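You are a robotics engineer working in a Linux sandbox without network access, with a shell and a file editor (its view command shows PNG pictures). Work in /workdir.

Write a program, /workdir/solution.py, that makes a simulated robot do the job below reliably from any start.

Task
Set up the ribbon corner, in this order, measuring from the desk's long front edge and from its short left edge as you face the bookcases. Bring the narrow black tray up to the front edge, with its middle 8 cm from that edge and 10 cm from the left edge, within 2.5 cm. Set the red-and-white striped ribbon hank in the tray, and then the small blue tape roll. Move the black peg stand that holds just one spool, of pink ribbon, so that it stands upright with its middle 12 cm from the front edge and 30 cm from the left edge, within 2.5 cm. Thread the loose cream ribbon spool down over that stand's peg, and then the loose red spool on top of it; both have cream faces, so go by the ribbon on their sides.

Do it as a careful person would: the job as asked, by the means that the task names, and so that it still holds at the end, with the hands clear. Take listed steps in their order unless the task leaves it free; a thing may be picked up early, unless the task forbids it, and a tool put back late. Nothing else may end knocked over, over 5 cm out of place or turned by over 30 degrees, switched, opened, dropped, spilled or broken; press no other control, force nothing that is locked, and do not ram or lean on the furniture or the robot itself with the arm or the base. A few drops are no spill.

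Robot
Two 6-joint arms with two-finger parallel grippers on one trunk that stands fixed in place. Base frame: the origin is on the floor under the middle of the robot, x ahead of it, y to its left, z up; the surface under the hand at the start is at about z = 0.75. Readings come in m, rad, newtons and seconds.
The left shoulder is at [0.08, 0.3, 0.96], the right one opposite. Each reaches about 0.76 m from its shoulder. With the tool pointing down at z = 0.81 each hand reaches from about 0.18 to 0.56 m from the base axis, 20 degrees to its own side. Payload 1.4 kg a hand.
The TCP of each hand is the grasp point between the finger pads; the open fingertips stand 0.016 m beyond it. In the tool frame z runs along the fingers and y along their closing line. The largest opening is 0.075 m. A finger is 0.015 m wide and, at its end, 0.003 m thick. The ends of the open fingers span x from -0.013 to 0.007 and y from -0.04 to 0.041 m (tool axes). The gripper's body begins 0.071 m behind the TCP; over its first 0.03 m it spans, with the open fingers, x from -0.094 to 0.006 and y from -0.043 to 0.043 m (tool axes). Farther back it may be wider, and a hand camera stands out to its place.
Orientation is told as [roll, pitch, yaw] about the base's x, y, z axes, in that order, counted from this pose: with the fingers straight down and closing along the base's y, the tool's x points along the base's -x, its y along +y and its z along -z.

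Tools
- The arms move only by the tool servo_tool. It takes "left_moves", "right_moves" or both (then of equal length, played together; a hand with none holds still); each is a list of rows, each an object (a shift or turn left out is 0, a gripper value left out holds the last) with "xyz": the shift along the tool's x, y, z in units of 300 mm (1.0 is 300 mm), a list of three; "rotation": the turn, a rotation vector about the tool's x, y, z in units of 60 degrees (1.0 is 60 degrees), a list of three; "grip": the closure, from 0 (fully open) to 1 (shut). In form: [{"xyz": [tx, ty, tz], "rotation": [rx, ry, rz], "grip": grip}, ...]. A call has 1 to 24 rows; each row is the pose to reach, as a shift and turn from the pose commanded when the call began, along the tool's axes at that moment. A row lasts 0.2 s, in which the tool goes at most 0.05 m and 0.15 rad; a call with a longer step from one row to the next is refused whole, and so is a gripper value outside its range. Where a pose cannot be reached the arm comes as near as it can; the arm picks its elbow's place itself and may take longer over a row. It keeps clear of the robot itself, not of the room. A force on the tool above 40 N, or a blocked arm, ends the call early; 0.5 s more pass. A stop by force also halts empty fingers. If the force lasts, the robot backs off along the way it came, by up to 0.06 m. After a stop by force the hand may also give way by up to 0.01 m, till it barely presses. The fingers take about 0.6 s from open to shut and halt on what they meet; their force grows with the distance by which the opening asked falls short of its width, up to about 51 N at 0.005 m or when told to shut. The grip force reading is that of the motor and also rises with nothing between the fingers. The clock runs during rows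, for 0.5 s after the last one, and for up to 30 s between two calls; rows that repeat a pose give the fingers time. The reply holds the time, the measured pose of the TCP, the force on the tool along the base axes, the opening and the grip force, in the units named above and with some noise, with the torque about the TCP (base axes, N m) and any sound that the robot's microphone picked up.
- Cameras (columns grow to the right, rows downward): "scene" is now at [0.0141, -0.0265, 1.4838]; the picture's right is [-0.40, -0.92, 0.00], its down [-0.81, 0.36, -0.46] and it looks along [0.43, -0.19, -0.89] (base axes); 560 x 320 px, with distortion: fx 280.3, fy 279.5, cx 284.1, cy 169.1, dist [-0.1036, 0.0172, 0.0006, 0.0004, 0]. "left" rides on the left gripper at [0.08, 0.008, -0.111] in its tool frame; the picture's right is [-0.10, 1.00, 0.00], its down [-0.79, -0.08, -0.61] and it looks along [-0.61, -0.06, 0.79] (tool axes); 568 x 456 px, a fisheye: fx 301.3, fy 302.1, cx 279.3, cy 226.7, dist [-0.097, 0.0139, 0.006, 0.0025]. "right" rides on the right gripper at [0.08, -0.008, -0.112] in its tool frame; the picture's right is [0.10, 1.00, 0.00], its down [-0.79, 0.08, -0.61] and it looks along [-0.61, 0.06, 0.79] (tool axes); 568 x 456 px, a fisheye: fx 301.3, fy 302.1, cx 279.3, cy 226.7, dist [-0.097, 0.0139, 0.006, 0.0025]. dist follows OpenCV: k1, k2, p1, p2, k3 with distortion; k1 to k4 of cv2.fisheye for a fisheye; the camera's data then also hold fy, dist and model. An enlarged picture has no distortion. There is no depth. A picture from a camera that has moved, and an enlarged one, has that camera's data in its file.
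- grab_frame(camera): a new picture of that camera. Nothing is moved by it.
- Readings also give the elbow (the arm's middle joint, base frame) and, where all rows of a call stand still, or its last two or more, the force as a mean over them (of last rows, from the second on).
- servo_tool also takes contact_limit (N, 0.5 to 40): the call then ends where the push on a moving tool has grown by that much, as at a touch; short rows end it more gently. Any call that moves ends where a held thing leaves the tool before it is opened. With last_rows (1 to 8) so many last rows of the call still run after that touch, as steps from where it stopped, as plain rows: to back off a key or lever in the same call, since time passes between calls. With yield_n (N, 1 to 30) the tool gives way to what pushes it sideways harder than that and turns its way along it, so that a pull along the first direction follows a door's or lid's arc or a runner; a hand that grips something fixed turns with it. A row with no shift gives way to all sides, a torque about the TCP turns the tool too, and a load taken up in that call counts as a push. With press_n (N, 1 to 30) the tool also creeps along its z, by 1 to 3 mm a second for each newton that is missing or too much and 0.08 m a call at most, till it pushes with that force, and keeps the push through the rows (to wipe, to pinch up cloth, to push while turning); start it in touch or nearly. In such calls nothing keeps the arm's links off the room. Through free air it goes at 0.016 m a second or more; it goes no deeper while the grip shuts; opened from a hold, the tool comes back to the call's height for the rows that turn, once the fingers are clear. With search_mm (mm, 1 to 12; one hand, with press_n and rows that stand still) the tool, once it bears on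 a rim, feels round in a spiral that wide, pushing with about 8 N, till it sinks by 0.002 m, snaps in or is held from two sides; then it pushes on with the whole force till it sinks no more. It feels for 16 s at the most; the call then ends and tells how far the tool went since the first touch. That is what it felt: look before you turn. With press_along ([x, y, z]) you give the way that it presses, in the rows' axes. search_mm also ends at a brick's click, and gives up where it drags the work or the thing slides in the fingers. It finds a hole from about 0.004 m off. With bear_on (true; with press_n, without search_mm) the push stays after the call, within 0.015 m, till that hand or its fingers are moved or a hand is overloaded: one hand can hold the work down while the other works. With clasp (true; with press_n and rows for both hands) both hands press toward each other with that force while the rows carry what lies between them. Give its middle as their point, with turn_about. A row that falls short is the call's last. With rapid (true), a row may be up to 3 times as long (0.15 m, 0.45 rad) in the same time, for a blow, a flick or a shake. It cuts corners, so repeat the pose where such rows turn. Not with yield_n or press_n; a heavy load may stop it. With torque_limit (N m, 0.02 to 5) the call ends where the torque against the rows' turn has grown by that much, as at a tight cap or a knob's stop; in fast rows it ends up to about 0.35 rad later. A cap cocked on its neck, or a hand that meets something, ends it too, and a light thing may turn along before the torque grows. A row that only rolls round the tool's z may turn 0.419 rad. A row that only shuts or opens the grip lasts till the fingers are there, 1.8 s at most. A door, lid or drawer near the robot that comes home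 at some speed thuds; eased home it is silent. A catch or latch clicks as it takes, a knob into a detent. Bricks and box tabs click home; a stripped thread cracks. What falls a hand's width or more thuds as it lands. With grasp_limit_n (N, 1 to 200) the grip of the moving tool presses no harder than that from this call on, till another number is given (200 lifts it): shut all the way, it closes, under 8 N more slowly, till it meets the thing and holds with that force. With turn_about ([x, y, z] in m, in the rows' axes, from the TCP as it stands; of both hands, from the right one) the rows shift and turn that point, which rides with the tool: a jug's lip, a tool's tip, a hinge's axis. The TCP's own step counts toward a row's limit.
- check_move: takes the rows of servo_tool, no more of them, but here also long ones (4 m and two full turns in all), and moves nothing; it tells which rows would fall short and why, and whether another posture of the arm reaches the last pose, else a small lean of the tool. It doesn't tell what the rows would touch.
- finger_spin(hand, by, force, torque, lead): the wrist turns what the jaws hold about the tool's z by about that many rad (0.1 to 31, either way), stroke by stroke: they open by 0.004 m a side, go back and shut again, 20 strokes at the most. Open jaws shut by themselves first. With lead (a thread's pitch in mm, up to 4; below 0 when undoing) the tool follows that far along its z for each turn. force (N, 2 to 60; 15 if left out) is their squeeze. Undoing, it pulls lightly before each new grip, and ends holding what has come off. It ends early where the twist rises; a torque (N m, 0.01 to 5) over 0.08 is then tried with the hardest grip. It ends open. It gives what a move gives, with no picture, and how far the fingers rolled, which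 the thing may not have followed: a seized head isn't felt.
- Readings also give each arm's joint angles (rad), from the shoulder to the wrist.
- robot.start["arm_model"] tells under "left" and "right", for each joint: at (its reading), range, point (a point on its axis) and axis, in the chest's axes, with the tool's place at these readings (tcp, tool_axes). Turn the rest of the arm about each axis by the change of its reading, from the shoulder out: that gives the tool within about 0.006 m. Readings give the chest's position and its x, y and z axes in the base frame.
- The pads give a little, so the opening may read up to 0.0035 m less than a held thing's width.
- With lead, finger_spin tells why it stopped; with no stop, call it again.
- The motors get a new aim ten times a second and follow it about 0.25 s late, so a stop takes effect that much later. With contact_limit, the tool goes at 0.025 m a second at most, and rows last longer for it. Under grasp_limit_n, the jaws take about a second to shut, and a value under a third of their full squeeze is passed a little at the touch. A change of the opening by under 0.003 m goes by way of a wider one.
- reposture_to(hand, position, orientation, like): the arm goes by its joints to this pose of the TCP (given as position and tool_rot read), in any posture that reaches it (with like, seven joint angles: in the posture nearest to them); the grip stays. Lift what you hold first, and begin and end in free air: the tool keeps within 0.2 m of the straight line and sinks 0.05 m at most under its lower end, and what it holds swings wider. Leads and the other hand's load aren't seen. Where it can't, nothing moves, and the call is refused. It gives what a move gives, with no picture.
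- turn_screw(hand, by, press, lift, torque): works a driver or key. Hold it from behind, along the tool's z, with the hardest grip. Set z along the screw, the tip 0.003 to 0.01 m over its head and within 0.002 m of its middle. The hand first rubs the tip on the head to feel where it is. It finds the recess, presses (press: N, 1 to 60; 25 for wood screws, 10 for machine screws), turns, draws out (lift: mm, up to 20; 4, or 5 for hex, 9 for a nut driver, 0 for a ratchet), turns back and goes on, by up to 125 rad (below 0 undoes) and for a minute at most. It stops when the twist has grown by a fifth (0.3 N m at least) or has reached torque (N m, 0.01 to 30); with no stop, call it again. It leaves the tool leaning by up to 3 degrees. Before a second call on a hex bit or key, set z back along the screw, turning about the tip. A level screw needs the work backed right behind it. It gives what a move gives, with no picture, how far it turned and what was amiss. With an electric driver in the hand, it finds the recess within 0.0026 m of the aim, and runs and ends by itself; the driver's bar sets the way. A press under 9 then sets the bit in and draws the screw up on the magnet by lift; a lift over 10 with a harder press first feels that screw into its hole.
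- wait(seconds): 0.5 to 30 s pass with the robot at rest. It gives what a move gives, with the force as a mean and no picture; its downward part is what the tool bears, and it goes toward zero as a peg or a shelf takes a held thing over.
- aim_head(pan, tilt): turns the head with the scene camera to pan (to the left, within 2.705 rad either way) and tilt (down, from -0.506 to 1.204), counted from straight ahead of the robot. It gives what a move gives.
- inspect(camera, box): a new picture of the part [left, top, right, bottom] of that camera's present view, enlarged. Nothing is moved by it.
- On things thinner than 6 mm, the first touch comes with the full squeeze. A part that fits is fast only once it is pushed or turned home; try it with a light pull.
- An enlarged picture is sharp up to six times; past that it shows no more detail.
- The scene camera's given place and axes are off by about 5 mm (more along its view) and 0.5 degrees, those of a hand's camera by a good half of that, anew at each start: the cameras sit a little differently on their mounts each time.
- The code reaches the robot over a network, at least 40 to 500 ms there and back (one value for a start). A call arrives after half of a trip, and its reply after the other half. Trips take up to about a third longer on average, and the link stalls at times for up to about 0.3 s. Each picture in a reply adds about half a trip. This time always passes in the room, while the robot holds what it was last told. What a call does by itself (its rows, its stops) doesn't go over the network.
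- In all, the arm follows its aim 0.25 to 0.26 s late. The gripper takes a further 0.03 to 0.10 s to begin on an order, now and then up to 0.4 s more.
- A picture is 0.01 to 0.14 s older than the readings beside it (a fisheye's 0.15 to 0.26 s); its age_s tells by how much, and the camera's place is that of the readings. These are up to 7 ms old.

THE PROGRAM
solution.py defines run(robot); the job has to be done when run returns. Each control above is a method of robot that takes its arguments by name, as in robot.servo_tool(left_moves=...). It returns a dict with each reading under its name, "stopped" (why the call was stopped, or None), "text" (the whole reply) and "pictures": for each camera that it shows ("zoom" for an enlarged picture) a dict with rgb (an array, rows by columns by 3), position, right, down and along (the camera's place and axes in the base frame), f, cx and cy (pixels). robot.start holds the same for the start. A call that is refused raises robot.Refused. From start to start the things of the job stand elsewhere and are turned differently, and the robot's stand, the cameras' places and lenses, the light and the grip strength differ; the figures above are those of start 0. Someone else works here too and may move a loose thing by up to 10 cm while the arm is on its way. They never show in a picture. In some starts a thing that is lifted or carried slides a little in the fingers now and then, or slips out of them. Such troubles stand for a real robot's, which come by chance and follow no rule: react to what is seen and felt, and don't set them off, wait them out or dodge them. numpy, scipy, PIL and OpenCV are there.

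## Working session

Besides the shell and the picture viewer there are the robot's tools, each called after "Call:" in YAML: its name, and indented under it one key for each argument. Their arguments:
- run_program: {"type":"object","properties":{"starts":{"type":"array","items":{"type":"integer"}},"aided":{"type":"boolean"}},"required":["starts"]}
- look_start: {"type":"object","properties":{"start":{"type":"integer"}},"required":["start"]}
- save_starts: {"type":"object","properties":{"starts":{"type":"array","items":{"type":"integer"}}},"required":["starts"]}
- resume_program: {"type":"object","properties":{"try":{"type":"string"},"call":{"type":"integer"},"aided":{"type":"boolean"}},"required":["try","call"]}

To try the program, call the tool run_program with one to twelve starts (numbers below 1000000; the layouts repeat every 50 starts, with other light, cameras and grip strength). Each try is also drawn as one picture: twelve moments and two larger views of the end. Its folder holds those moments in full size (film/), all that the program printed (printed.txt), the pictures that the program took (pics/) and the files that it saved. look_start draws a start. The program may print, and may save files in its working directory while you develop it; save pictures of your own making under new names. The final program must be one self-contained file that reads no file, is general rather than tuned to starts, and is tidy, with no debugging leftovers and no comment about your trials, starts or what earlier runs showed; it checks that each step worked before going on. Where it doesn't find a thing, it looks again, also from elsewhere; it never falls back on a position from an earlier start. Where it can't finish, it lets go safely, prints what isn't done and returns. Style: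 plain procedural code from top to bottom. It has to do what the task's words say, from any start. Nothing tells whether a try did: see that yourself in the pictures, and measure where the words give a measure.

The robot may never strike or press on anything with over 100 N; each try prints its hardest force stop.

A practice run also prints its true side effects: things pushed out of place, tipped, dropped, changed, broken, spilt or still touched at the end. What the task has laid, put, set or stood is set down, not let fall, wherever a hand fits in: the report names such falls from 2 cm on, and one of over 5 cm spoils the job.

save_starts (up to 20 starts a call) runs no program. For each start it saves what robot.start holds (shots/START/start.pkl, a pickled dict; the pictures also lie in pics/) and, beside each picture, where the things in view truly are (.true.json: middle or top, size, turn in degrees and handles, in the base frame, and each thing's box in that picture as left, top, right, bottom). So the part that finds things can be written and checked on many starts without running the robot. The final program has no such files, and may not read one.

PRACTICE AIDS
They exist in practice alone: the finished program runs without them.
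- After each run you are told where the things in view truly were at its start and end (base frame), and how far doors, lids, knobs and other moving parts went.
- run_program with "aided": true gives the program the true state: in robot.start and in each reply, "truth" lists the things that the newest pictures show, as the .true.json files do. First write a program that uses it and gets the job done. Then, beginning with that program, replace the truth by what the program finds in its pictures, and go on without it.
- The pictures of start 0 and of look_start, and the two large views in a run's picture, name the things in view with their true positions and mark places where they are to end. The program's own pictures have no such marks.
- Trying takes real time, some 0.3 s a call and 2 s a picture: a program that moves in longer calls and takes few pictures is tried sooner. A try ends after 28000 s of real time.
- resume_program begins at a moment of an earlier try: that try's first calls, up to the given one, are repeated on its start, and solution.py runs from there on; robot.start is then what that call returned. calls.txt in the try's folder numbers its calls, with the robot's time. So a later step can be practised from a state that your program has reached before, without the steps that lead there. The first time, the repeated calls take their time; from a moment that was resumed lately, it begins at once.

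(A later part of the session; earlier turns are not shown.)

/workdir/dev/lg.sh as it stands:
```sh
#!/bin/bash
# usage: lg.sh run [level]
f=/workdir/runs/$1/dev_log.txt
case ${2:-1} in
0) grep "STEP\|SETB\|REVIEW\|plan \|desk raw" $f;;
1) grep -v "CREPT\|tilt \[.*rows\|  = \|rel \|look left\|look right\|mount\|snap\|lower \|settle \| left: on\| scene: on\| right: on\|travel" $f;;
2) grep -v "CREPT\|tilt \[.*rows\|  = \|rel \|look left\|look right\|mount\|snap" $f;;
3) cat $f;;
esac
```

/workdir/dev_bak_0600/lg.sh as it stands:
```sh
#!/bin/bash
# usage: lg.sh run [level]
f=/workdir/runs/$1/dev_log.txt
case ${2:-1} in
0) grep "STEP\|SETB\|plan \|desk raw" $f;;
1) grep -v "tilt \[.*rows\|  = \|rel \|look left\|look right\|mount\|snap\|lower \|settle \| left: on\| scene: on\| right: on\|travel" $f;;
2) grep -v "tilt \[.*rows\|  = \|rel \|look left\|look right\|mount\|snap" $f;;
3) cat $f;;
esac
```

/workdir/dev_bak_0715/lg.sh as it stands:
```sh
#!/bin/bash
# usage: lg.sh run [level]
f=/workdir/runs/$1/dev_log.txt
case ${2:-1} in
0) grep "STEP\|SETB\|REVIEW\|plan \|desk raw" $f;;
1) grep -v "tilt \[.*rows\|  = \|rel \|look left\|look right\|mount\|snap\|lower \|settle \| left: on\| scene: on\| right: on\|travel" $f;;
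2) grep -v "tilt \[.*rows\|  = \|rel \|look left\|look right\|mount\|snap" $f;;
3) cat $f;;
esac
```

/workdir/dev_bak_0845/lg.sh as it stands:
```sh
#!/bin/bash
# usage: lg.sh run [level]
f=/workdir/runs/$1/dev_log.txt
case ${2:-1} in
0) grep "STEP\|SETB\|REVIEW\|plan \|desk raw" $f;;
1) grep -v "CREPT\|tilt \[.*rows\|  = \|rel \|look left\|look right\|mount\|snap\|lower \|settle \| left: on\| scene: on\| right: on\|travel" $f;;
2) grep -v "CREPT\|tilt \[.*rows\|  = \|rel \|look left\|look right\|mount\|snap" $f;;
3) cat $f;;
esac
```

```bash
cd /workdir && dev/lg.sh 038_start64 1 | head -80; wc -l dev/p*.py
```

```text
   9.1 desk raw [0.3278 0.2503] 0.013 closer (array([0.3179, 0.2504]), np.float64(0.004))
   9.1   redness 0.8235912322998047
   9.1   redness -0.022630490362644196
   9.1 REVIEW agreed=True went wrong=False []
   9.1 STEP tray
   9.1  plan tray: cost 0.84 left pick [0.567 0.123 0.774 0.005 0.489 0.   ] place [0.397 0.217 0.774 0.004 0.489 0.   ] width 0.0025
  22.5 SETBACK the tray is not where it was
  30.2 REVIEW agreed=False went wrong=True [('tray', 77)]
  30.2 STEP tray
  30.2  plan tray: cost 0.07 left pick [ 0.522  0.119  0.77  -1.548  0.262  0.   ] place [ 0.398  0.151  0.77  -1.566  0.262  0.   ] width 0.0557
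  51.3   over rim: miss [-0.9 -1.1  2.5]
  59.4   at grip: seen=True miss [-1.3  1.7 -0.2]
  61.8   shut: 0.0554 force 30.7
  63.5    in hand tray: [-0.1  0.  -0.1] rot [ 0.  -0.1 -0. ] at [1.  0.4 9.9]
  67.8    in hand tray: [-0.1  0.  -0. ] rot [ 0. -0. -0.] at [0.9 0.3 9.9]
  83.9 REVIEW agreed=True went wrong=False []
  83.9 STEP hank
  83.9  plan hank: cost inf 
  83.9  plan hank: cost inf 
  83.9  plan hank: cost 1.51 left pick [0.619 0.211 0.772 0.545 0.663 0.   ] place [ 0.528  0.181  0.772 -1.566  0.663  0.   ] width 0.047
  83.9  plan hank: cost 0.17 left pick [ 0.528  0.177  0.773 -1.566  0.262  0.   ] place [ 0.395  0.149  0.777 -1.54   0.262  0.   ] width 0.047
  96.2   over rim: miss [-0.5  0.2  2. ]
 105.6   at grip: seen=True miss [-1.  -0.2  0.3]
 108.1   shut: 0.0429 force 27.8
 134.3 REVIEW agreed=True went wrong=False []
 134.3 STEP hank
 134.3  plan hank: cost 0.24 left pick [ 0.529  0.178  0.773 -1.591  0.489  0.   ] place [ 0.395  0.15   0.777 -1.54   0.489  0.   ] width 0.047
 152.4   over rim: miss [ 1.5  1.5 -0.9]
 160.5   at grip: seen=True miss [-0.7  1.1  0.7]
 162.9   shut: 0.0429 force 28.0
 169.5   over compartment: [ 0.6 -0.9 26.4]
 173.8   over compartment: [-1.5  1.  16.5]
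 175.7   over compartment: [-0.3 -0.4 23.2]
 182.5   over compartment: [-2.2 -0.4 14.1]
 184.5   over compartment: [-0.1 -0.2 23.8]
 188.8   over compartment: [-0.6  0.2 16.5]
 191.8   over compartment: [-1.6 -0.1  8.6]
 209.5 REVIEW agreed=True went wrong=False []
 209.5 STEP roll
 209.5  plan roll: cost 0.43 right pick [ 0.438 -0.025  0.77   1.571  0.489  0.   ] place [0.397 0.102 0.774 1.601 0.489 0.   ] width 0.036
 226.0   over rim: miss [-0.7  1.2  0. ]
 234.0   at grip: seen=True miss [ 0.2  0.5 -1. ]
 236.4   shut: 0.0347 force 30.6
 238.1    in hand roll: [-0.3  0.  -0.4] rot [-0.  -0.1  0. ] at [4.8 0.3 9.5]
 244.9    in hand roll: [ 0.1  0.  -0.1] rot [-0. -0.  0.] at [4.9 0.2 9.3]
 244.9   over compartment: [-4.5 -1.2 20.4]
 248.5   over compartment: [-1.7 -1.8 12.5]
 250.5    in hand roll: [-0.  0. -0.] rot [0. 0. 0.] at [4.9 0.2 9.3]
 250.5   over compartment: [-0.5 -1.4 23.1]
 256.6   over compartment: [-0.1 -0.4 15.6]
 262.2   over compartment: [-1.6 -0.2  1.3]
 276.5 REVIEW agreed=True went wrong=False []
 276.5 STEP stand
 276.5  plan stand: cost 0.44 right pick [ 0.569 -0.078  0.872 -0.     0.663  0.   ] place [ 0.435 -0.049  0.872  0.004  0.663  0.   ] width 0.008
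 292.1   over rim: miss [1.9 1.2 1.1]
 308.9   at grip: seen=True miss [0.3 2.1 1.3]
 311.7   shut: 0.0066 force 40.2
 313.4    in hand stand: [-0.3  0.   0.6] rot [-0.  -0.4  0. ] at [ 69.8   0.9 100.3]
 317.6    in hand stand: [-0.   0.  -0.1] rot [0. 0. 0.] at [ 69.8   0.9 100.2]
 333.9 REVIEW agreed=True went wrong=False [('stand', 3)]
 333.9 STEP cream spool
 333.9  plan cream spool: cost 2.80 right pick [ 0.534 -0.215  0.77  -1.571 -0.35   0.   ] place [ 0.439 -0.047  0.801 -1.309 -0.35   0.   ] width 0.068
 355.9   over rim: miss [-0.9 -0.  -0.9]
 366.5   at grip: seen=True miss [-1.1  1.4 -0.4]
 368.4   shut: 0.0667 force 30.8
 370.0    in hand cream spool: [0.5 0.  0.1] rot [-0. -0.  0.] at [-2.9  0.2  8.2]
 377.4   spool at [  0.82   2.01 165.  ] (scene z 166.8) force [-1.8, -0.4, 0.7]
 380.0   spool at [  0.26   0.32 155.83] (scene z 157.8) force [1.0, 0.5, 0.5]
 384.9   spool at [ -1.57  -1.13 140.71] (scene z 142.9) force [2.3, -0.1, 2.5]
 387.4   spool at [  1.44   0.12 152.16] (scene z 154.5) force [-5.0, -1.7, -1.6]
 393.6   spool at [  0.07  -0.19 143.27] (scene z 145.7) force [-6.5, -2.4, -2.5]
 399.7   spool at [  0.94   0.37 132.14] (scene z 134.6) force [2.4, 0.6, -0.5]
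 427.2 REVIEW agreed=True went wrong=False []
 427.2 STEP red spool
 427.2  plan red spool: cost 3.32 right pick [ 0.426 -0.185  0.77  -1.309 -0.35   0.   ] place [ 0.44  -0.047  0.824 -1.309 -0.35   0.   ] width 0.068
 448.5   over rim: miss [-2.5  0.5 -1.2]
 459.0   at grip: seen=True miss [ 0.2 -0.3  1.3]
 460.9   shut: 0.0667 force 30.1
 462.5    in hand red spool: [0.4 0.  0.4] rot [0. 0. 0.] at [-1.9  0.2  9.7]
 468.3   spool at [  1.69  -1.83 163.53] (scene z 164.5) force [-11.1, -3.7, -3.0]
  162 dev/p1_geom.py
  241 dev/p2_fit.py
  168 dev/p3_find.py
  138 dev/p4_arm.py
  178 dev/p5_move.py
  313 dev/p6_look.py
  214 dev/p7_plan.py
  347 dev/p8_task.py
 1761 total
```

```bash
cd /workdir && cat dev/p8_task.py
```

```text
# ---------------------------------------------------------------- taking and setting down

def find_again(cell, side, name):
    """Looks whether a thing still lies about where it was."""
    before = cell["things"][name]
    if not look(cell, side, name) and not look(cell, side, name):
        raise Setback(f"the {name} is not where it was")
    after = cell["things"][name]
    if norm(after[:3, 3] - before[:3, 3]) > 0.03 or abs(yaw_of(after @ inverse(before))) > 0.3:
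        raise Setback(f"the {name} has been moved")


def check_hold(cell, plan):
    opening = opening_of(cell, plan["side"])
    if not max(plan["width"] - 0.006, 0.0004) < opening < plan["width"] + 0.005:
        raise Setback(f"the {plan['name']} is not well between the fingers")


def pick_up(cell, plan):
    name, side, things = plan["name"], plan["side"], cell["things"]
    depth = max(part[:, 2].max() for part in thing_parts(name)) - apply(plan["tool"], finger_parts(0)[0])[:, 2].min()

    def over_thing(height):
        return shifted(things[name] @ plan["tool"], UP * height)

    def miss(height):
        return (inverse(tool_pose(cell, side)) @ over_thing(height))[:3, 3]

    travel(cell, side, over_thing(depth + 0.04))
    find_again(cell, side, name)
    move_to(cell, side, over_thing(depth + 0.015), 0.015)
    find_again(cell, side, name)
    set_opening(cell, side, plan["opening"])
    for _ in range(8):
        settle(cell, side, over_thing(depth + 0.005), 0.0012)
        find_again(cell, side, name)
        note(f"  over rim: miss {np.round(miss(depth + 0.005) * 1e3, 1)}")  #DEV
        if abs(miss(depth + 0.005)[1]) > (plan["opening"] - plan["width"]) / 6 or norm(miss(depth + 0.005)) > 0.004:
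            continue
        if lower(cell, side, over_thing(depth - 0.005)) and lower(cell, side, over_thing(0.001)):
            settle(cell, side, over_thing(0.0), 0.002, 2)
            seen = look(cell, side, name, closely=True) or look(cell, side, name)
            note(f"  at grip: seen={seen} miss {np.round(miss(0.0) * 1e3, 1)}")  #DEV
            if seen and norm(miss(0.0)) < (0.008 if name == "hank" else 0.005):
                break
        move_to(cell, side, shifted(tool_pose(cell, side), UP * depth), 0.015)
    else:
        raise Setback(f"the fingers do not get round the {name}")
    set_opening(cell, side, 0.0)
    note(f"  shut: {opening_of(cell, side)} force {cell['reply'][side + '_gripper_force']}")  #DEV
    check_hold(cell, plan)
    tool = tool_pose(cell, side)
    in_hand = slide_between_pads(inverse(plan["tool"]), inverse(tool) @ things[name]) @ inverse(plan["tool"])
    load = {carried: in_hand @ inverse(things[name]) @ things[carried] for carried in [name, *riders_on(cell, name)]}
    cell[side].update({"load": load, "load width": plan["width"], "taken from": tool @ in_hand})
    move_to(cell, side, shifted(tool, UP * 0.02), 0.01)
    check_hold(cell, plan)
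    look_at_load(cell, side)


def release(cell, side, gap):
    cell[side]["load"] = {}
    set_opening(cell, side, opening_of(cell, side) + gap)


def withdraw(cell, side, height=0.035):
    move_to(cell, side, shifted(tool_pose(cell, side), UP * height), 0.01)
    set_opening(cell, side, WIDE_OPEN)


def set_down(cell, plan):
    """Sets the load on the desk."""
    name, side = plan["name"], plan["side"]

    def over_goal(height):
        return shifted(plan["goal"] @ inverse(cell[side]["load"][name]), UP * height)

    travel(cell, side, over_goal(0.02))
    check_hold(cell, plan)
    look(cell, side)
    look_at_load(cell, side)
    settle(cell, side, over_goal(0.007), 0.002, 3)
    look(cell, side)
    settle(cell, side, over_goal(0.0), 0.002, 2)
    check_hold(cell, plan)
    riders = {rider: inverse(cell["things"][name]) @ cell["things"][rider] for rider in list(cell[side]["load"])[1:]}
    release(cell, side, 0.016)
    record(cell, name, cell["things"][name])
    cell["things"].update({rider: cell["things"][name] @ pose for rider, pose in riders.items()})
    withdraw(cell, side, 0.05 if name == "stand" else 0.03)


def with_fingertips_at(tool, height):
    """The tool raised or lowered so that its fingertips are this high over the desk."""
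    return shifted(tool, UP * (DESK_Z + height - apply(tool, np.vstack(finger_parts(0.04)))[:, 2].min()))


def tuck_in_hank(cell, side):
    """Draws the fingers together just over the hank, which nudges an end that lies on the rim into the tray."""
    settle(cell, side, with_fingertips_at(tool_pose(cell, side), TRAY_FLOOR + HANK_SIZE[2] + 0.003), 0.0015, 3)
    set_opening(cell, side, HANK_SIZE[0] - 0.011)
    set_opening(cell, side, HANK_SIZE[0] + 0.01)


def set_in_tray(cell, plan):
    """Lines the load up over its compartment and lowers it in, as far as there is room for the fingers."""
    name, side, things = plan["name"], plan["side"], cell["things"]
    in_tray = inverse(things["tray"]) @ plan["goal"]
    rim = TRAY_SIZE[2] - TRAY_FLOOR

    def over_goal(height):
        return shifted(things["tray"] @ aim @ inverse(cell[side]["load"][name]), UP * height)

    def measure():
        check_hold(cell, plan)
        find_again(cell, side, "tray")
        offset = (inverse(things["tray"]) @ things[name] - aim)[:3, 3]
        note(f"  over compartment: {np.round(offset * 1e3, 1)}")  #DEV
        return offset

    def line_up():
        for _ in range(4):
            settle(cell, side, over_goal(rim + 0.012), 0.002, 2)
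            look_at_load(cell, side)
            measure()
            lower(cell, side, over_goal(rim + 0.003))
            if norm(measure()[:2]) < 0.0015:
                return

    aim = in_tray
    travel(cell, side, over_goal(rim + 0.018))
    for shift in (0.0, 0.002, -0.002, 0.0, 0.004, -0.004):
        aim = shifted(in_tray, [0, shift, 0])
        line_up()
        lowest = 0.001 if name == "roll" else (with_fingertips_at(over_goal(0.0), TRAY_SIZE[2]) - over_goal(0.0))[2, 3]
        lower(cell, side, over_goal(lowest))
        if measure()[2] < max(lowest + 0.003, 0.6 * rim):
            break
    else:
        raise Setback(f"the {name} does not go into the tray")
    release(cell, side, 0.005 if name == "roll" else 0.014)
    record(cell, name, things[name])
    if name == "hank":
        snap(take_picture(cell, side, surroundings(cell, name)), name, things[name], "released")  #DEV
        tuck_in_hank(cell, side)
    withdraw(cell, side)
    look(cell, side, name)
    snap(take_picture(cell, side, surroundings(cell, name)), name, things[name], "set")  #DEV


# ---------------------------------------------------------------- threading a spool

def peg_picture(cell, camera, stand):
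    return take_picture(cell, camera, apply(stand, np.vstack([ring(0.045, 0.0), ring(0.045, STAND_HEIGHT + 0.055)])))


def watch_peg(cell, plan):
    """Brings the free hand's camera to where it will look in between the holding fingers.

    Returns how that camera and the head's each see the stand.
    """
    side, things = other(plan["side"]), cell["things"]
    yaw = hand_numbers(plan["goal"] @ plan["tool"])[3]
    options = []
    for pitch, distance in product(np.radians([45, 35]), (0.26, 0.24)):
        pose = hand_pose(np.zeros(3), yaw, pitch)
        eye = apply(things["stand"], UP * STAND_HEIGHT) + distance * (turn(UP * yaw) @ [-1, 0, 0.48])
        pose = shifted(pose, eye - apply(pose, cell[side]["lens"]["position"]))
        options.append((posture_cost(cell, side, pose, WIDE_OPEN, [], 0.0), pose))
    cost, pose = min(options, key=lambda option: option[0])
    if cost == np.inf:
        raise Setback("the peg cannot be watched from the side")
    travel(cell, side, pose)
    find_again(cell, side, "stand")
    shape, watches = partial(bare_stand_edges, threaded=len(riders_on(cell, "stand"))), []
    for camera in (side, "scene"):
        view = peg_picture(cell, camera, things["stand"])
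        stand = match(view, "stand", [things["stand"]], 0.02, things, tilt=0.03, height=0.01)[0]
        stand, share, _ = fit(view, shape, stand, 0.002, 0.02, 0.005, spin=0.001)
        snap(view, "stand", stand, f"peg {share:.2f}", shape)  #DEV
        if share < GOOD_SHARE["stand"]:
            raise Setback("the peg is not in clear sight")
        bias = stand @ inverse(things["stand"])
        watches.append({"camera": camera, "shape": shape, "stand": stand, "bias": bias, "reach": 0.02})
    return watches


def sight_spool(cell, name, watch):
    """Fits the held spool and the stand in one camera's picture.

    Returns the camera's place, the line of sight to the hole's lower mouth and the spool's axis, all
    counted from the stand's foot and peg; or None.
    """
    view = peg_picture(cell, watch["camera"], watch["stand"])
    spool_view = view if watch["camera"] == "scene" else dict(view, hidden=np.zeros_like(view["hidden"]))
    spool = slide_to_match(spool_view, whole_spool_edges, [watch["bias"] @ cell["things"][name]], watch["reach"])
    spool, spool_share, _ = fit(spool_view, whole_spool_edges, spool, 0.003, 0.03, depth=0.005, spin=0.001)
    snap(spool_view, "spool", spool, f"spool {spool_share:.2f}", whole_spool_edges)  #DEV
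    hide(view, [apply(spool, part) for part in thing_parts(name)])
    stand, stand_share, _ = fit(view, watch["shape"], watch["stand"], 0.004, 0.002, 0.0002, spin=0.001)
    snap(view, "stand", stand, f"peg {stand_share:.2f}", watch["shape"])  #DEV
    if min(spool_share, stand_share) < 0.5:
        watch["reach"] = 0.02
        return None
    watch["stand"] = frame(watch["stand"][:3, :3], stand[:3, 3])
    watch["bias"], watch["reach"] = spool @ inverse(cell["things"][name]), 0.006
    from_stand = inverse(frame(turn_onto(UP, stand[:3, 2]), stand[:3, 3]))
    eye, mouth = apply(from_stand, [view["position"], apply(spool, -UP * SPOOL_HEIGHT / 2)])
    note(f"   {watch['camera']}: on stand {np.round(mouth * 1e3, 1)} axis {np.round(np.degrees(from_stand[:3, :3] @ spool[:3, 2])[:2], 1)} stand {np.round(stand[:3, 3], 4)} shares {spool_share:.2f} {stand_share:.2f}")  #DEV
    return eye, mouth - eye, from_stand[:3, :3] @ spool[:3, 2]


def measure_spool(cell, plan, watches):
    """Where the spool's hole is, counted from the stand's foot, and the turn that sets the spool square to the peg."""
    for _ in range(3):
        check_hold(cell, plan)
        sights = [sight_spool(cell, plan["name"], watch) for watch in watches]
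        if all(sight is not None for sight in sights):
            eyes, lines, axes = np.swapaxes(sights, 0, 1)
            ways = np.linalg.solve((lines[:, :2] * [[1], [-1]]).T, (eyes[1] - eyes[0])[:2])
            mouth = eyes[0] + ways[0] * lines[0]
            note(f"  spool at {np.round(mouth * 1e3, 2)} (scene z {1e3 * (eyes[1] + ways[1] * lines[1])[2]:.1f}) force {cell['reply'][plan['side'] + '_wrist_force']}")  #DEV
            return mouth, turn_vector(turn_onto(axes.mean(0), UP))
        look_at_load(cell, plan["side"])
    raise Setback("the spool and the peg are not both in sight")


def thread(cell, plan, watches):
    """Lines the held spool up with the peg as two cameras see them, and lowers it to its seat."""
    name, side, things = plan["name"], plan["side"], cell["things"]
    seat = seat_pose(cell, name)[2, 3] - SPOOL_HEIGHT / 2 - DESK_Z

    def on_axis(height):
        pivot = apply(things[name], -UP * SPOOL_HEIGHT / 2)
        rotation = turn(levelling * (norm(levelling) > 0.025))
        return frame(rotation, pivot - rotation @ pivot + UP * height - mouth) @ tool_pose(cell, side)

    travel(cell, side, shifted(plan["goal"], UP * (STAND_HEIGHT - seat + 0.022)) @ inverse(cell[side]["load"][name]))
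    mouth, levelling = measure_spool(cell, plan, watches)
    for _ in range(10):
        settle(cell, side, on_axis(STAND_HEIGHT + 0.014), 0.002, 2)
        mouth, levelling = measure_spool(cell, plan, watches)
        lower(cell, side, on_axis(STAND_HEIGHT + 0.003))
        mouth, levelling = measure_spool(cell, plan, watches)
        if norm(mouth[:2]) < 0.0012:
            lower(cell, side, on_axis(STAND_HEIGHT - 0.007))
            mouth, levelling = measure_spool(cell, plan, watches)
            if mouth[2] < STAND_HEIGHT - 0.003 and norm(mouth[:2]) < 0.0025:
                break
    else:
        raise Setback(f"the {name} does not go onto the peg")
    for target in [on_axis(height) for height in np.linspace(mouth[2], seat + 0.001, 7)[1:]]:
        if settle(cell, side, target, 0.002, 2)[2] < -0.006:
            raise Setback(f"the {name} sticks on the peg")
    release(cell, side, 0.02)
    things[name] = seat_pose(cell, name)
    tool = tool_pose(cell, side)
    move_to(cell, side, shifted(tool, -0.05 * tool[:3, 2]), 0.008)
    move_to(cell, side, shifted(tool, -0.12 * tool[:3, 2]), 0.02)


# ---------------------------------------------------------------- the job

def carry_out(cell, plan):
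    if "aside" in plan or plan["name"] in GOALS:
        pick_up(cell, plan)
        set_down(cell, plan)
    elif plan["name"] in SPOOLS:
        watches = watch_peg(cell, plan)
        pick_up(cell, plan)
        thread(cell, plan, watches)
    else:
        pick_up(cell, plan)
        set_in_tray(cell, plan)


def put_back(cell, side):
    """Feels whether a hand still has its load, and if so takes it off the peg and back to where it lay."""
    arm, things = cell[side], cell["things"]
    if not arm["load"]:
        return
    name, in_hand = next(iter(arm["load"].items()))
    set_opening(cell, side, 0.0)
    if opening_of(cell, side) < 0.4 * arm["load width"]:
        lost, arm["load"] = arm["load"], {}
        if is_threaded(things, name):
            things[name] = seat_pose(cell, name)
        else:
            cell["things"] = {thing: pose for thing, pose in things.items() if thing not in lost}
        return
    if is_threaded(things, name):
        rise = max(DESK_Z + STAND_HEIGHT + SPOOL_HEIGHT - things[name][2, 3], 0.0)
        move_to(cell, side, shifted(tool_pose(cell, side), UP * rise), 0.008)
    tool = arm["taken from"] @ inverse(in_hand)
    travel(cell, side, shifted(tool, UP * 0.02))
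    lower(cell, side, tool, 0.005)


def open_hand(cell, side):
    if cell[side]["load"] or opening_of(cell, side) < WIDE_OPEN - 0.003:
        release(cell, side, 0.008)
        withdraw(cell, side)


def let_go(cell):
    """Puts back what a hand still holds, and lifts it clear."""
    for side, action in product(SHOULDERS, (put_back, open_hand)):
        try:
            action(cell, side)
        except (Setback, cell["robot"].Refused) as trouble:
            print(f"While letting go: {trouble}")


def new_cell(robot):
    """All that the program knows: the last readings, the desk, the things, and each arm's state."""
    start = robot.start
    cell = {"robot": robot, "reply": start, "desk": None, "parcels": None, "things": {}, "went wrong": False}
    for side in SHOULDERS:
        reading = read_pose(start, side)
        cell[side] = {**UNTAUGHT, "confirmed": UNTAUGHT, "joints": joints_for(side, reading)[0], "lead": np.zeros(6),
                      "mount": np.eye(4), "mount share": 0.6, "load": {}, "load width": None, "taken from": None,
                      "lens": moved_view(start["pictures"][side], inverse(reading))}
    return cell


def run(robot):
    if "left" not in robot.start.get("pictures", {}): robot.start["pictures"] = {side: robot.grab_frame(camera=side)["pictures"][side] for side in SHOULDERS}  #DEV
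    cell = new_cell(robot)
    _DEV["cell"] = cell  #DEV
    for rounds_left in range(ROUNDS, -1, -1):
        try:
            if cell["desk"] is None:
                get_bearings(cell)
            survey(cell)
            to_do = [name for name in NAMES if not is_done(cell, name)]
            if not to_do:
                print("The ribbon corner is set up.")
                return
            if rounds_left:
                note(f"STEP {to_do[0]}")  #DEV
                carry_out(cell, plan_next(cell, to_do[0]))
        except (Setback, robot.Refused, np.linalg.LinAlgError) as trouble:
            print(f"Trying again: {trouble}")
            note(f"SETBACK {trouble}")  #DEV
            cell["went wrong"] = not isinstance(trouble, Doubt)
            let_go(cell)
    print("Not done:", ", ".join(name for name in NAMES if not is_done(cell, name)))
```

```bash
cd /workdir && cat dev/p5_move.py dev/p4_arm.py; dev/lg.sh 038_start65 3 | awk '$1>=76 && $1<=95' | head -80
```

```text
# ---------------------------------------------------------------- moving

class Setback(Exception):
    """A step did not work out; the hands let go and the desk is looked at anew."""


class Doubt(Setback):
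    """A hand's camera disagrees with the last survey; a new survey tells which is right."""


def read_pose(reply, side):
    rotation = Rotation.from_euler("xyz", reply[f"{side}_tool_rot"]).as_matrix()
    return frame(rotation @ TOOL_DOWN, reply[f"{side}_position"])


def tool_pose(cell, side):
    return corrected(side, cell[side]["errors"], read_pose(cell["reply"], side))


def opening_of(cell, side):
    return cell["reply"][f"{side}_opening"]


def hand_in_room(cell, side):
    tool = tool_pose(cell, side)
    return [apply(tool, part) for part in finger_parts(opening_of(cell, side)) + HAND_PARTS[side]]


def thing_in_room(cell, name):
    return [apply(cell["things"][name], part) for part in thing_parts(name)]


def update_load(cell, side):
    """What a hand holds goes where the hand goes."""
    tool = tool_pose(cell, side)
    for name, in_hand in cell[side]["load"].items():
        cell["things"][name] = tool @ in_hand


def send(cell, side, rows, **options):
    cell["reply"] = cell["robot"].servo_tool(**{f"{side}_moves": rows}, **options)
    update_load(cell, side)
    if cell["reply"]["stopped"]:
        raise Setback(f"the {side} hand was stopped: {cell['reply']['stopped']}")


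def play(cell, side, poses):
    """Takes the tool through these poses, one row each. Each joint is led by as much as its friction holds back."""
    arm = cell[side]
    joints = first = joints_for(side, read_pose(cell["reply"], side))[0]
    here, lead, rows = inverse(pose_from_joints(side, joints + arm["lead"])), arm["lead"], []
    for pose in poses:
        change = joints_for(side, as_read(side, arm["errors"], pose)[0])[0] - joints
        joints = joints + change
        friction = friction_at(joints)
        lead = np.clip(lead + 8 * change, -friction, friction)
        step = here @ pose_from_joints(side, joints + lead)
        rows.append({"xyz": (step[:3, 3] / 0.3).tolist(), "rotation": (turn_vector(step[:3, :3]) * 3 / np.pi).tolist()})
    arm["lead"] = np.zeros(6)
    send(cell, side, rows + rows[-1:])
    reached = joints_for(side, read_pose(cell["reply"], side))[0]
    slid = (np.abs(reached - first) > 0.002) & (np.abs(lead) == friction)
    arm["lead"] = np.where(slid, lead, np.clip(joints + lead - reached, -friction, friction))


def set_opening(cell, side, opening):
    send(cell, side, [{"grip": float(np.clip(1 - opening / WIDE_OPEN, 0, 1))}], grasp_limit_n=GRIP_FORCE)


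def within_reach(cell, side, pose):
    return corrected(side, cell[side]["errors"], as_read(side, cell[side]["errors"], pose)[0])


def move_to(cell, side, target, step=0.024):
    for _ in range(5):
        poses = poses_between(tool_pose(cell, side), target, step, 0.085)
        play(cell, side, poses[:MOST_ROWS])
        if len(poses) <= MOST_ROWS:
            return
    raise Setback(f"the {side} hand does not get where it is sent")


def settle(cell, side, target, tolerance=0.001, tries=6):
    """Nudges the tool until it is there or something holds it up; returns how far it still is off."""
    target = within_reach(cell, side, target)
    for attempt in range(tries + 1):
        tool = tool_pose(cell, side)
        miss = target[:3, 3] - tool[:3, 3]
        twist = norm(turn_vector(target[:3, :3] @ tool[:3, :3].T))
        held_up = attempt > 0 and miss[2] < -0.0015 and cell["reply"][f"{side}_wrist_force"][2] > 6
        if attempt == tries or held_up or (norm(miss * [1, 1, 0.6]) < tolerance and twist < 20 * tolerance):
            note(f"  settle {side} n={attempt} miss={np.round(miss * 1e3, 1)} twist={np.degrees(twist):.1f}")  #DEV
            return miss
        move_to(cell, side, target, 0.01)


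def lower(cell, side, target, step=0.003):
    """Goes down to a pose in short steps, steering for it on the way; says whether nothing held it up."""
    target, heights = within_reach(cell, side, target), []
    while True:
        off = (tool_pose(cell, side) - target)[:3, 3]
        heights.append(off[2])
        note(f"  lower {side} off={np.round(off * 1e3, 1)} F={cell['reply'][side + '_wrist_force']}")  #DEV
        if off[2] < 0.001 or (len(heights) > 3 and heights[-4] - off[2] < 0.002):
            return off[2] < 0.003
        move_to(cell, side, shifted(target, [*0.35 * off[:2], max(off[2] - step, 0.0)]))


# ---------------------------------------------------------------- keeping clear

def room_around(cell, points, ignoring=()):
    """How near the points come to the things, to the parcels and to the robot's trunk."""
    gaps = [distance_to(name, pose, points) for name, pose in cell["things"].items() if name not in ignoring]
    gaps.append(np.min(points[:, 0] - np.where(points[:, 2] < 0.88, 0.16, 0.125)))
    on_desk = apply(inverse(cell["desk"]), points)
    to_parcels = sample(cell["parcels"], np.column_stack([-on_desk[:, 1], on_desk[:, 0]]) / 0.01)
    gaps.append(np.min(np.maximum(to_parcels, on_desk[:, 2] - PARCEL_HEIGHT)))
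    return min(gaps)


def route_room(cell, side, stops, least):
    """The narrowest gap on the way through these stops; gives up once it is under the least."""
    arm = cell[side]
    points = np.vstack(finger_parts(opening_of(cell, side)) + HAND_PARTS[side]
                       + [apply(in_hand, part) for name, in_hand in arm["load"].items() for part in thing_parts(name)])
    other_hand = cKDTree(np.vstack(hand_in_room(cell, other(side))))
    narrowest = np.inf
    for pose in stops[:1] + [pose for a, b in zip(stops, stops[1:]) for pose in poses_between(a, b, 0.02, 0.15)]:
        reading, room = as_read(side, arm["errors"], pose)
        placed = apply(corrected(side, arm["errors"], reading), points)
        narrowest = min(narrowest, room + 0.045, room_around(cell, placed, arm["load"]), placed[:, 2].min() - DESK_Z,
                        other_hand.query(placed[::4], distance_upper_bound=0.1)[0].min() - 0.02)
        if narrowest < least:
            break
    return narrowest


def travel(cell, side, target):
    """Goes up, across and down to a pose; a load is carried as low as the way allows."""
    start = tool_pose(cell, side)
    wanted = 0.02 if cell[side]["has looked"] else 0.04
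    first, last = hand_numbers(start), hand_numbers(target)
    middle, aside = (first + last)[:2] / 2, unit(np.cross(UP, last[:3] - first[:3]))[:2]
    detours = [middle + aside * offset for offset in (0, -0.07, 0.07, -0.14, 0.14)]
    detours += [(first[0], last[1]), (last[0], first[1])]
    routes = []
    for rise, via in product(np.arange(0, 0.24, 0.015), detours):
        z = max(first[2], last[2]) + rise
        stops = [hand_pose([*place, z], *angles) for place, angles in
                 ((first[:2], first[3:]), (via, (first + last)[3:] / 2), (last[:2], last[3:]))]
        on_desk = apply(inverse(cell["desk"]), stops[1][:3, 3])
        if via is detours[0] or not cell[side]["load"] or (on_desk[0] > 0.04 and on_desk[1] < -0.04):
            cost = norm(via - first[:2]) + norm(via - last[:2]) + rise * (4.0 if cell[side]["load"] else 0.7)
            routes.append((cost, stops[::2] if via is detours[0] else stops))
    best_cost, best = np.inf, None
    for cost, stops in sorted(routes, key=lambda route: route[0]):
        if cost >= best_cost:
            break
        least = max(0.003, wanted * (1 - np.sqrt(min(best_cost - cost, 2.0) / 2.0)))
        room = route_room(cell, side, stops, least)
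        if room >= least:
            best_cost, best = cost + 2.0 * max(0, 1 - room / wanted) ** 2, stops
    if best is None:
        raise Setback(f"there is no clear way for the {side} hand")
    note(f" travel {side} to {np.round(last, 3)} z={best[0][2, 3]:.3f} stops={len(best)} cost={best_cost:.2f}")  #DEV
    for stop in best + [target]:
        tool = tool_pose(cell, side)
        if norm(stop[:3, 3] - tool[:3, 3]) > 0.004 or norm(stop[:3, :3] - tool[:3, :3]).max() > 0.03:
            move_to(cell, side, stop, 0.02 if cell[side]["load"] else 0.024)
            if not cell[side]["has looked"] and stop is not target:
                look(cell, side)


def park(cell, side):
    if norm(tool_pose(cell, side)[:3, 3] - PARKED[side]) > 0.04:
        travel(cell, side, hand_pose(PARKED[side]))


# ---------------------------------------------------------------- the arms

SHOULDERS = {"left": np.array([0.06, 0.3, 0.96]), "right": np.array([0.06, -0.3, 0.96])}
SHOULDER_AHEAD, UPPER_ARM, FOREARM, WRIST = 0.02, 0.264, 0.2522, 0.074
WRIST_IN_TOOL = np.array([-0.0434, 0.0, -0.1666])
JOINT_LOW = np.array([-2.5, -1.5, 0.37, -1.29, -1.53, -2.05])
JOINT_HIGH = np.array([2.5, 2.05, 2.8, 1.77, 1.53, 2.05])
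FULL_REACH, STEADY_REACH = 0.515, 0.504
FIRST_SPREAD = np.diag([0.04] * 6 + [0.008, 0.008, 0.002]) ** 2
UNTAUGHT = {"errors": np.zeros(9), "spread": FIRST_SPREAD, "has looked": False}
WIDE_OPEN, GRIP_FORCE, MOST_ROWS = 0.075, 35, 23
PARKED = {"left": np.array([0.33, 0.43, 0.92]), "right": np.array([0.33, -0.43, 0.92])}


def other(side):
    return "left" if side == "right" else "right"


def hand_pose(position, yaw=0.0, pitch=0.0, lean=0.0):
    """The tool with its fingers down, swung forward by the pitch and then turned by the yaw."""
    return frame(Rotation.from_euler("ZXY", [yaw, lean, -pitch]).as_matrix() @ TOOL_DOWN, position)


def hand_numbers(pose):
    yaw, lean, pitch = Rotation.from_matrix(pose[:3, :3] @ TOOL_DOWN).as_euler("ZXY")
    return np.array([*pose[:3, 3], yaw, -pitch, lean])


def poses_between(start, end, step, turn_step):
    first, last = hand_numbers(start), hand_numbers(end)
    count = int(max(norm(last[:3] - first[:3]) / step, norm(last[3:] - first[3:]) / turn_step)) + 1
    return [hand_pose(numbers[:3], *numbers[3:]) for numbers in np.linspace(first, last, count + 1)[1:]]


def pose_from_joints(side, joints):
    swing, shoulder, elbow, nod, lean, roll = joints
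    slopes = np.cumsum([shoulder, elbow, nod])
    lengths = np.array([UPPER_ARM, FOREARM, WRIST])
    wrist = turn(UP * swing) @ [SHOULDER_AHEAD + lengths @ np.sin(slopes), 0, lengths @ np.cos(slopes)]
    rotation = turn(UP * swing) @ Rotation.from_euler("YXZ", [slopes[2] - np.pi, lean, roll]).as_matrix() @ TOOL_DOWN
    return frame(rotation, SHOULDERS[side] + wrist - rotation @ WRIST_IN_TOOL)


def joints_for(side, pose, longest=FULL_REACH):
    """The joint angles for a tool pose, and how much farther the arm could stretch there."""
    wrist = apply(pose, WRIST_IN_TOOL) - SHOULDERS[side]
    swing = np.arctan2(wrist[1], wrist[0])
    tilt, lean, roll = Rotation.from_matrix(turn(-UP * swing) @ pose[:3, :3] @ TOOL_DOWN).as_euler("YXZ")
    ahead = np.hypot(wrist[0], wrist[1]) - SHOULDER_AHEAD + WRIST * np.sin(tilt)
    above = wrist[2] + WRIST * np.cos(tilt)
    reach = np.hypot(ahead, above)
    elbow = np.arccos((min(reach, longest) ** 2 - UPPER_ARM ** 2 - FOREARM ** 2) / (2 * UPPER_ARM * FOREARM))
    shoulder = np.arctan2(ahead, above) - np.arctan2(FOREARM * np.sin(elbow), UPPER_ARM + FOREARM * np.cos(elbow))
    return np.array([swing, shoulder, elbow, tilt + np.pi - shoulder - elbow, lean, roll]), longest - reach


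def friction_at(joints):
    """By how much each joint trails its command; the shoulder's share grows with the weight that it bears."""
    return np.radians([0.14, 0.3 + 0.68 * max(np.sin(joints[1]), 0.0), 0.3, 0.13, 0.2, 0.15])


def corrected(side, errors, reading):
    """Where the tool truly is, given the errors of the arm's six joints and of its place."""
    joints = joints_for(side, reading)[0]
    change = pose_from_joints(side, joints + errors[:6]) @ inverse(pose_from_joints(side, joints))
    return shifted(change @ reading, errors[6:])


def as_read(side, errors, pose):
    """What the readings say when the tool is truly at this pose, and the room that the joints have left."""
    joints, stretch = joints_for(side, shifted(pose, -errors[6:]), STEADY_REACH)
    joints = joints - errors[:6]
    room = min(stretch, 0.1 * np.min(np.minimum(joints - JOINT_LOW, JOINT_HIGH - joints)))
    return pose_from_joints(side, joints), room


# ---------------------------------------------------------------- what takes up room

BODIES = {"tray": [(TRAY_SIZE / 2, TRAY_CORNER, 0.0)],
          "hank": [(HANK_SIZE / 2, HANK_ROUNDING, 0.0)],
          "roll": [(np.array([ROLL_RADIUS, ROLL_RADIUS, ROLL_HEIGHT / 2]), ROLL_RADIUS, 0.0)],
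          "spool": [(np.array([SPOOL_RADIUS, SPOOL_RADIUS, SPOOL_HEIGHT / 2]), SPOOL_RADIUS, 0.0)],
          "stand": [(np.array([SPOOL_RADIUS, SPOOL_RADIUS, STACK_BASE / 2]), SPOOL_RADIUS, STACK_BASE / 2),
                    (np.array([PEG_RADIUS, PEG_RADIUS, STAND_HEIGHT / 2]), PEG_RADIUS, STAND_HEIGHT / 2)]}


def block(first, last, counts):
    """Points on the skin of a block between two rectangles, each given as x, x, y, y, z."""
    u, v, w = np.meshgrid(*(np.linspace(0, 1, count) for count in counts), indexing="ij")
    skin = (u % 1 == 0) | (v % 1 == 0) | (w % 1 == 0)
    x0, x1, y0, y1, z = (np.array(first) + w[skin][:, None] * np.subtract(last, first)).T
    return np.column_stack([x0 + u[skin] * (x1 - x0), y0 + v[skin] * (y1 - y0), z])


def finger_parts(opening):
    """Each finger as its tip, its widening middle and its root, in the tool's frame."""
    y = opening / 2
    tip = block((-0.007, 0.007, y, y + 0.003, 0.016), (-0.03, 0.007, y, y + 0.008, -0.004), (4, 2, 4))
    middle = block((-0.04, 0.007, y, y + 0.011, -0.012), (-0.094, 0.007, y, y + 0.025, -0.053), (8, 2, 5))
    root = block((-0.094, 0.007, y, y + 0.025, -0.06), (-0.094, 0.007, y, y + 0.025, -0.07), (8, 2, 2))
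    finger = np.vstack([tip, middle, root])
    return [finger, finger * [1, -1, 1]]


def hand_parts(side):
    """The gripper's body, its motor and wrist, the camera's stalk and the camera, in the tool's frame."""
    y = 0.008 if side == "left" else -0.008
    return [block((-0.094, 0.006, -0.05, 0.05, -0.066), (-0.094, 0.006, -0.05, 0.05, -0.1), (10, 10, 4)),
            np.vstack([ring(0.036, z, 18) + [WRIST_IN_TOOL[0], 0, 0] for z in np.arange(-0.11, -0.26, -0.013)]),
            block((-0.01, 0.07, y - 0.01, y + 0.01, -0.113), (-0.01, 0.07, y - 0.01, y + 0.01, -0.135), (8, 3, 3)),
            block((0.07, 0.096, y - 0.013, y + 0.013, -0.108), (0.07, 0.098, y - 0.013, y + 0.013, -0.136), (3, 3, 3))]


HAND_PARTS = {side: hand_parts(side) for side in SHOULDERS}


def thing_parts(name):
    parts = []
    for half, radius, middle in BODIES[kind_of(name)]:
        outline = rounded_outline(half[0], half[1], radius, 0.0)
        sides = np.linspace(outline, np.roll(outline, 1, axis=0), 1 if half[1] == radius else 10, endpoint=False)
        outline = sides.reshape(-1, 3)[::1 if half[1] == radius else 2]
        heights = np.linspace(middle - half[2], middle + half[2], 2 + int(half[2] / 0.01))
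        parts.append(np.vstack([outline + UP * z for z in heights]))
    return parts


def distance_to(name, pose, points):
    """How near the points come to a thing."""
    local = apply(inverse(pose), points)
    nearest = np.inf
    for half, radius, middle in BODIES[kind_of(name)]:
        beyond = np.maximum(np.abs(local - UP * middle) - half + [radius, radius, 0], 0)
        beside = np.maximum(np.hypot(beyond[:, 0], beyond[:, 1]) - radius, 0)
        nearest = min(nearest, np.hypot(beside, beyond[:, 2]).min())
    return nearest


  77.4   settle left n=1 miss=[ 1.5  0.4 -0.8] twist=0.3
  77.4     snap 14 tray 0.99
  77.4    rel tray [10.6 -2.1 43.2] zoom=False
  77.4     snap 14 stand 0.88
  77.4    rel stand [-183.7  180.7  107.3] zoom=False
  77.4    tray: tilt [-0.5 -0.5] pos [3.6 0.  0.9] rows=5 chi=1
  77.4    stand: tilt [1.3 0.3] pos [-1.2  8.7  0.8] rows=5 chi=6
  77.4   look left: ['tray', 'stand'] shift 2 errors [ 0.  -0.7  0.1 -3.6 -0.  -1.1] [-17.6   3.2  -0.5]
  77.4   over compartment: [ 1.9 -0.4 26.5]
  77.4   lower left off=[ 1.7 -0.3 11. ] F=[0.4, 0.6, 2.0]
  78.6   lower left off=[-0.4  1.   5.7] F=[-2.0, 1.6, 0.1]
  79.5   lower left off=[0.1 0.9 3.5] F=[0.2, 0.6, 1.3]
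  80.5   lower left off=[ 0.3 -0.   0.9] F=[0.7, 0.9, 1.4]
  80.5     snap 15 tray 0.99
  80.5    rel tray [ 7.2 -0.2 33.5] zoom=False
  80.5     snap 15 stand 0.87
  80.5    rel stand [-185.   181.9   92.7] zoom=False
  80.5    tray: tilt [-0.4 -0.1] pos [-0.   0.3 -0.5] rows=5 chi=0
  80.5    stand: tilt [1.  0.3] pos [-1.4  2.3 -0.3] rows=5 chi=2
  80.5   look left: ['tray', 'stand'] shift 1 errors [ 0.  -0.7  0.2 -3.7 -0.  -1.1] [-17.6   3.4  -0.6]
  80.5   over compartment: [ 0.3  0.2 16.1]
  80.5   lower left off=[0.3 0.2 8.8] F=[0.7, 0.9, 1.4]
  81.6   lower left off=[0.9 0.1 6.8] F=[-0.4, 1.0, 0.6]
  82.7   lower left off=[ 0.9 -0.5  3.1] F=[2.5, -0.5, 0.8]
  83.6   lower left off=[-0.7  0.2 -0.9] F=[-3.9, 3.3, 2.7]
  83.6     snap 16 tray 0.99
  83.6    rel tray [ 5.   0.7 24.1] zoom=False
  83.6     snap 16 stand 0.89
  83.6    rel stand [-187.7  181.4   83.1] zoom=False
  83.6    tray: tilt [-0.5 -0. ] pos [ 0.1 -0.3  0. ] rows=5 chi=0
  83.6    stand: tilt [0.4 0.2] pos [-0.9  1.2  0.3] rows=5 chi=0
  83.6   look left: ['tray', 'stand'] shift 0 errors [ 0.1 -0.8  0.3 -3.7 -0.1 -1.1] [-17.6   3.5  -0.6]
  83.6   over compartment: [-0.6 -0.1  6.5]
  84.7 SETBACK the left hand was stopped: stopped in row 1 (left hand): the force on the tool passed its limit at 40 N (the readings are from after the stop); the commanded pose is now the measured one
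  88.1  travel left to [ 0.33  0.43  0.92 -0.   -0.    0.  ] z=0.920 stops=2 cost=0.28
  94.5     snap 17 tray 1.00
  94.5     snap 17 hank 0.79
  94.5     snap 17 roll 0.74
  94.5     snap 17 stand 0.98
  94.5     snap 17 cream spool 0.96
  94.5     snap 17 red spool 1.00
  94.5 REVIEW agreed=True went wrong=True [('tray', 7)]
  94.5   = tray [0.3636 0.1455 0.7582] yaw -0.9 rel [ 0.0848 -0.1036]
  94.5   = stand [ 0.5367 -0.0531  0.75  ] yaw 0.0 rel [ 0.2562 -0.3038]
  94.5   = roll [0.4443 0.022  0.7581] yaw 0.0 rel [ 0.1645 -0.2279]
  94.5   = hank [0.3544 0.1446 0.7615] yaw -1.1 rel [ 0.0757 -0.1045]
  94.5   = red spool [ 0.3423 -0.1474  0.7615] yaw 0.0 rel [ 0.061  -0.3964]
  94.5   = cream spool [ 0.5166 -0.1632  0.7615] yaw 0.0 rel [ 0.2351 -0.4137]
  94.5 STEP roll
  94.5  plan roll: cost 0.46 left pick [ 0.444  0.023  0.77  -1.571  0.489  0.   ] place [ 0.364  0.192  0.774 -1.586  0.489  0.   ] width 0.036
  94.5  travel left to [ 0.444  0.023  0.824 -1.571  0.489  0.   ] z=0.922 stops=2 cost=0.41
```

```bash
cd /workdir && ls runs/038_start65 | head -30; grep -n -i "stop" runs/038_start65/calls.txt | head; awk '$0 ~ /8[2-8]\.[0-9]/' runs/038_start65/calls.txt | head -20; cat runs/038_start65/printed.txt; cat dev/sh.py
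```

```text
calls.txt
dev_log.txt
film
film.png
pics
printed.txt
snap_001.jpg
snap_002.jpg
snap_003.jpg
snap_004.jpg
snap_005.jpg
snap_006.jpg
snap_007.jpg
snap_008.jpg
snap_009.jpg
snap_010.jpg
snap_011.jpg
snap_012.jpg
snap_013.jpg
snap_014.jpg
snap_015.jpg
snap_016.jpg
snap_017.jpg
snap_018.jpg
snap_019.jpg
snap_020.jpg
snap_021.jpg
snap_022.jpg
snap_023.jpg
snap_024.jpg
73 82.7 s servo_tool
74 83.6 s servo_tool
75 83.7 s grab_frame
76 84.7 s servo_tool
77 85.6 s servo_tool
78 87.2 s servo_tool
79 88.1 s servo_tool
174 182.8 s servo_tool
175 182.9 s inspect
176 184.9 s servo_tool
177 186.3 s servo_tool
178 186.3 s inspect
179 188.6 s servo_tool
180 188.7 s grab_frame
181 188.8 s inspect
265 282.4 s servo_tool
266 283.3 s servo_tool
267 285.5 s servo_tool
268 287.1 s servo_tool
Trying again: the left hand was stopped: stopped in row 1 (left hand): the force on the tool passed its limit at 40 N (the readings are from after the stop); the commanded pose is now the measured one
Trying again: the cream spool is not where it was
The ribbon corner is set up.
import sys,cv2,numpy as np
run=sys.argv[1]; cols=int(sys.argv[2]); crop=None; args=sys.argv[3:]; scale=1.0
if args[0].startswith('c'): crop=[int(a) for a in args[0][1:].split(',')]; args=args[1:]
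if args[0].startswith('s'): scale=float(args[0][1:]); args=args[1:]
ims=[]
for a in args:
    im=cv2.imread(f'runs/{run}/snap_{int(a):03d}.jpg')
    if crop: im=im[crop[1]:crop[3],crop[0]:crop[2]]
    im=cv2.resize(im,None,fx=scale,fy=scale,interpolation=cv2.INTER_CUBIC if scale>1 else cv2.INTER_AREA); cv2.putText(im,a,(3,im.shape[0]-20),0,0.6,(0,0,255),2); ims.append(im)
h=max(i.shape[0] for i in ims); w=max(i.shape[1] for i in ims)
out=np.zeros((h*((len(ims)+cols-1)//cols),w*cols,3),np.uint8)
for k,i in enumerate(ims): out[k//cols*h:k//cols*h+i.shape[0],k%cols*w:k%cols*w+i.shape[1]]=i
cv2.imwrite('view/a.png',out)
```

```bash
cd /workdir && python3 dev/sh.py 038_start65 2 14 15 16 17; ls runs/038_start65/pics | sed -n 1,40p
```

```text
000_left.json
000_left.png
000_right.json
000_right.png
000_scene.json
000_scene.png
007_scene.json
007_scene.png
008_zoom.json
008_zoom.png
009_zoom.json
009_zoom.png
012_left.json
012_left.png
014_left.json
014_left.png
016_left.json
016_left.png
026_left.json
026_left.png
034_zoom.json
034_zoom.png
037_zoom.json
037_zoom.png
042_left.json
042_left.png
043_zoom.json
043_zoom.png
045_left.json
045_left.png
054_zoom.json
054_zoom.png
058_left.json
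058_left.png
060_left.json
060_left.png
064_left.json
064_left.png
071_zoom.json
071_zoom.png
```

View /workdir/view/a.png

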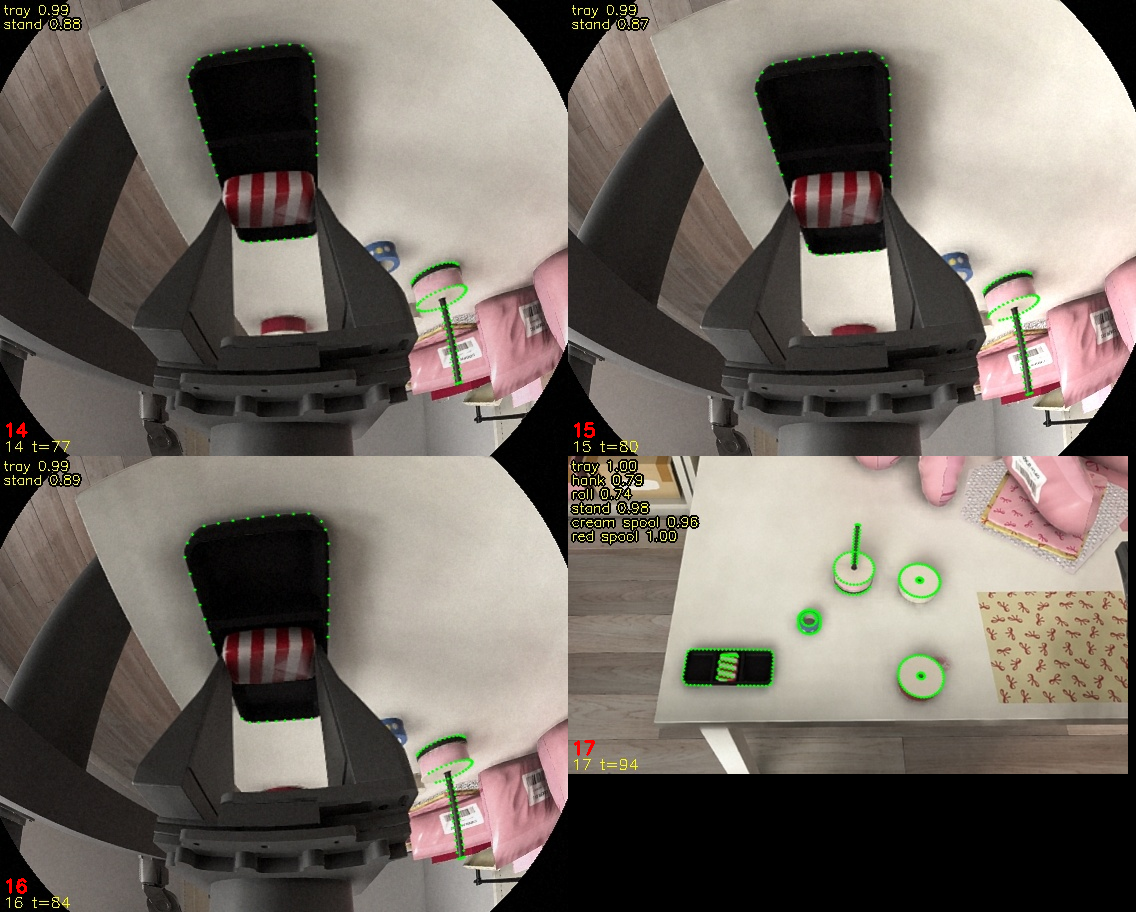

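```bash
cd /workdir && cp solution.py /tmp/solution_038.py && cat > solution.py <<'EOF'
import numpy as np
from PIL import Image

def show(r, tag):
    print(tag, r.get("stopped"), r["left_position"], r["left_tool_rot"], r["left_wrist_force"], r["left_opening"], r["left_gripper_force"])

def run(robot):
    r = robot.wait(seconds=0.5)
    show(r, "start")
    op = r["left_opening"]
    z = robot.inspect(camera="left", box=[190, 130, 370, 275])
    Image.fromarray(z["pictures"]["zoom"]["rgb"]).save("z0.png")
    for k, gap in enumerate((0.005, 0.009, 0.014)):
        r = robot.servo_tool(left_moves=[{"grip": float(1 - (op + gap) / 0.075)}], grasp_limit_n=35)
        show(r, f"gap {gap}")
        z = robot.inspect(camera="left", box=[190, 130, 370, 275])
        Image.fromarray(z["pictures"]["zoom"]["rgb"]).save(f"z{k+1}.png")
EOF
```

```text
(no output)
```

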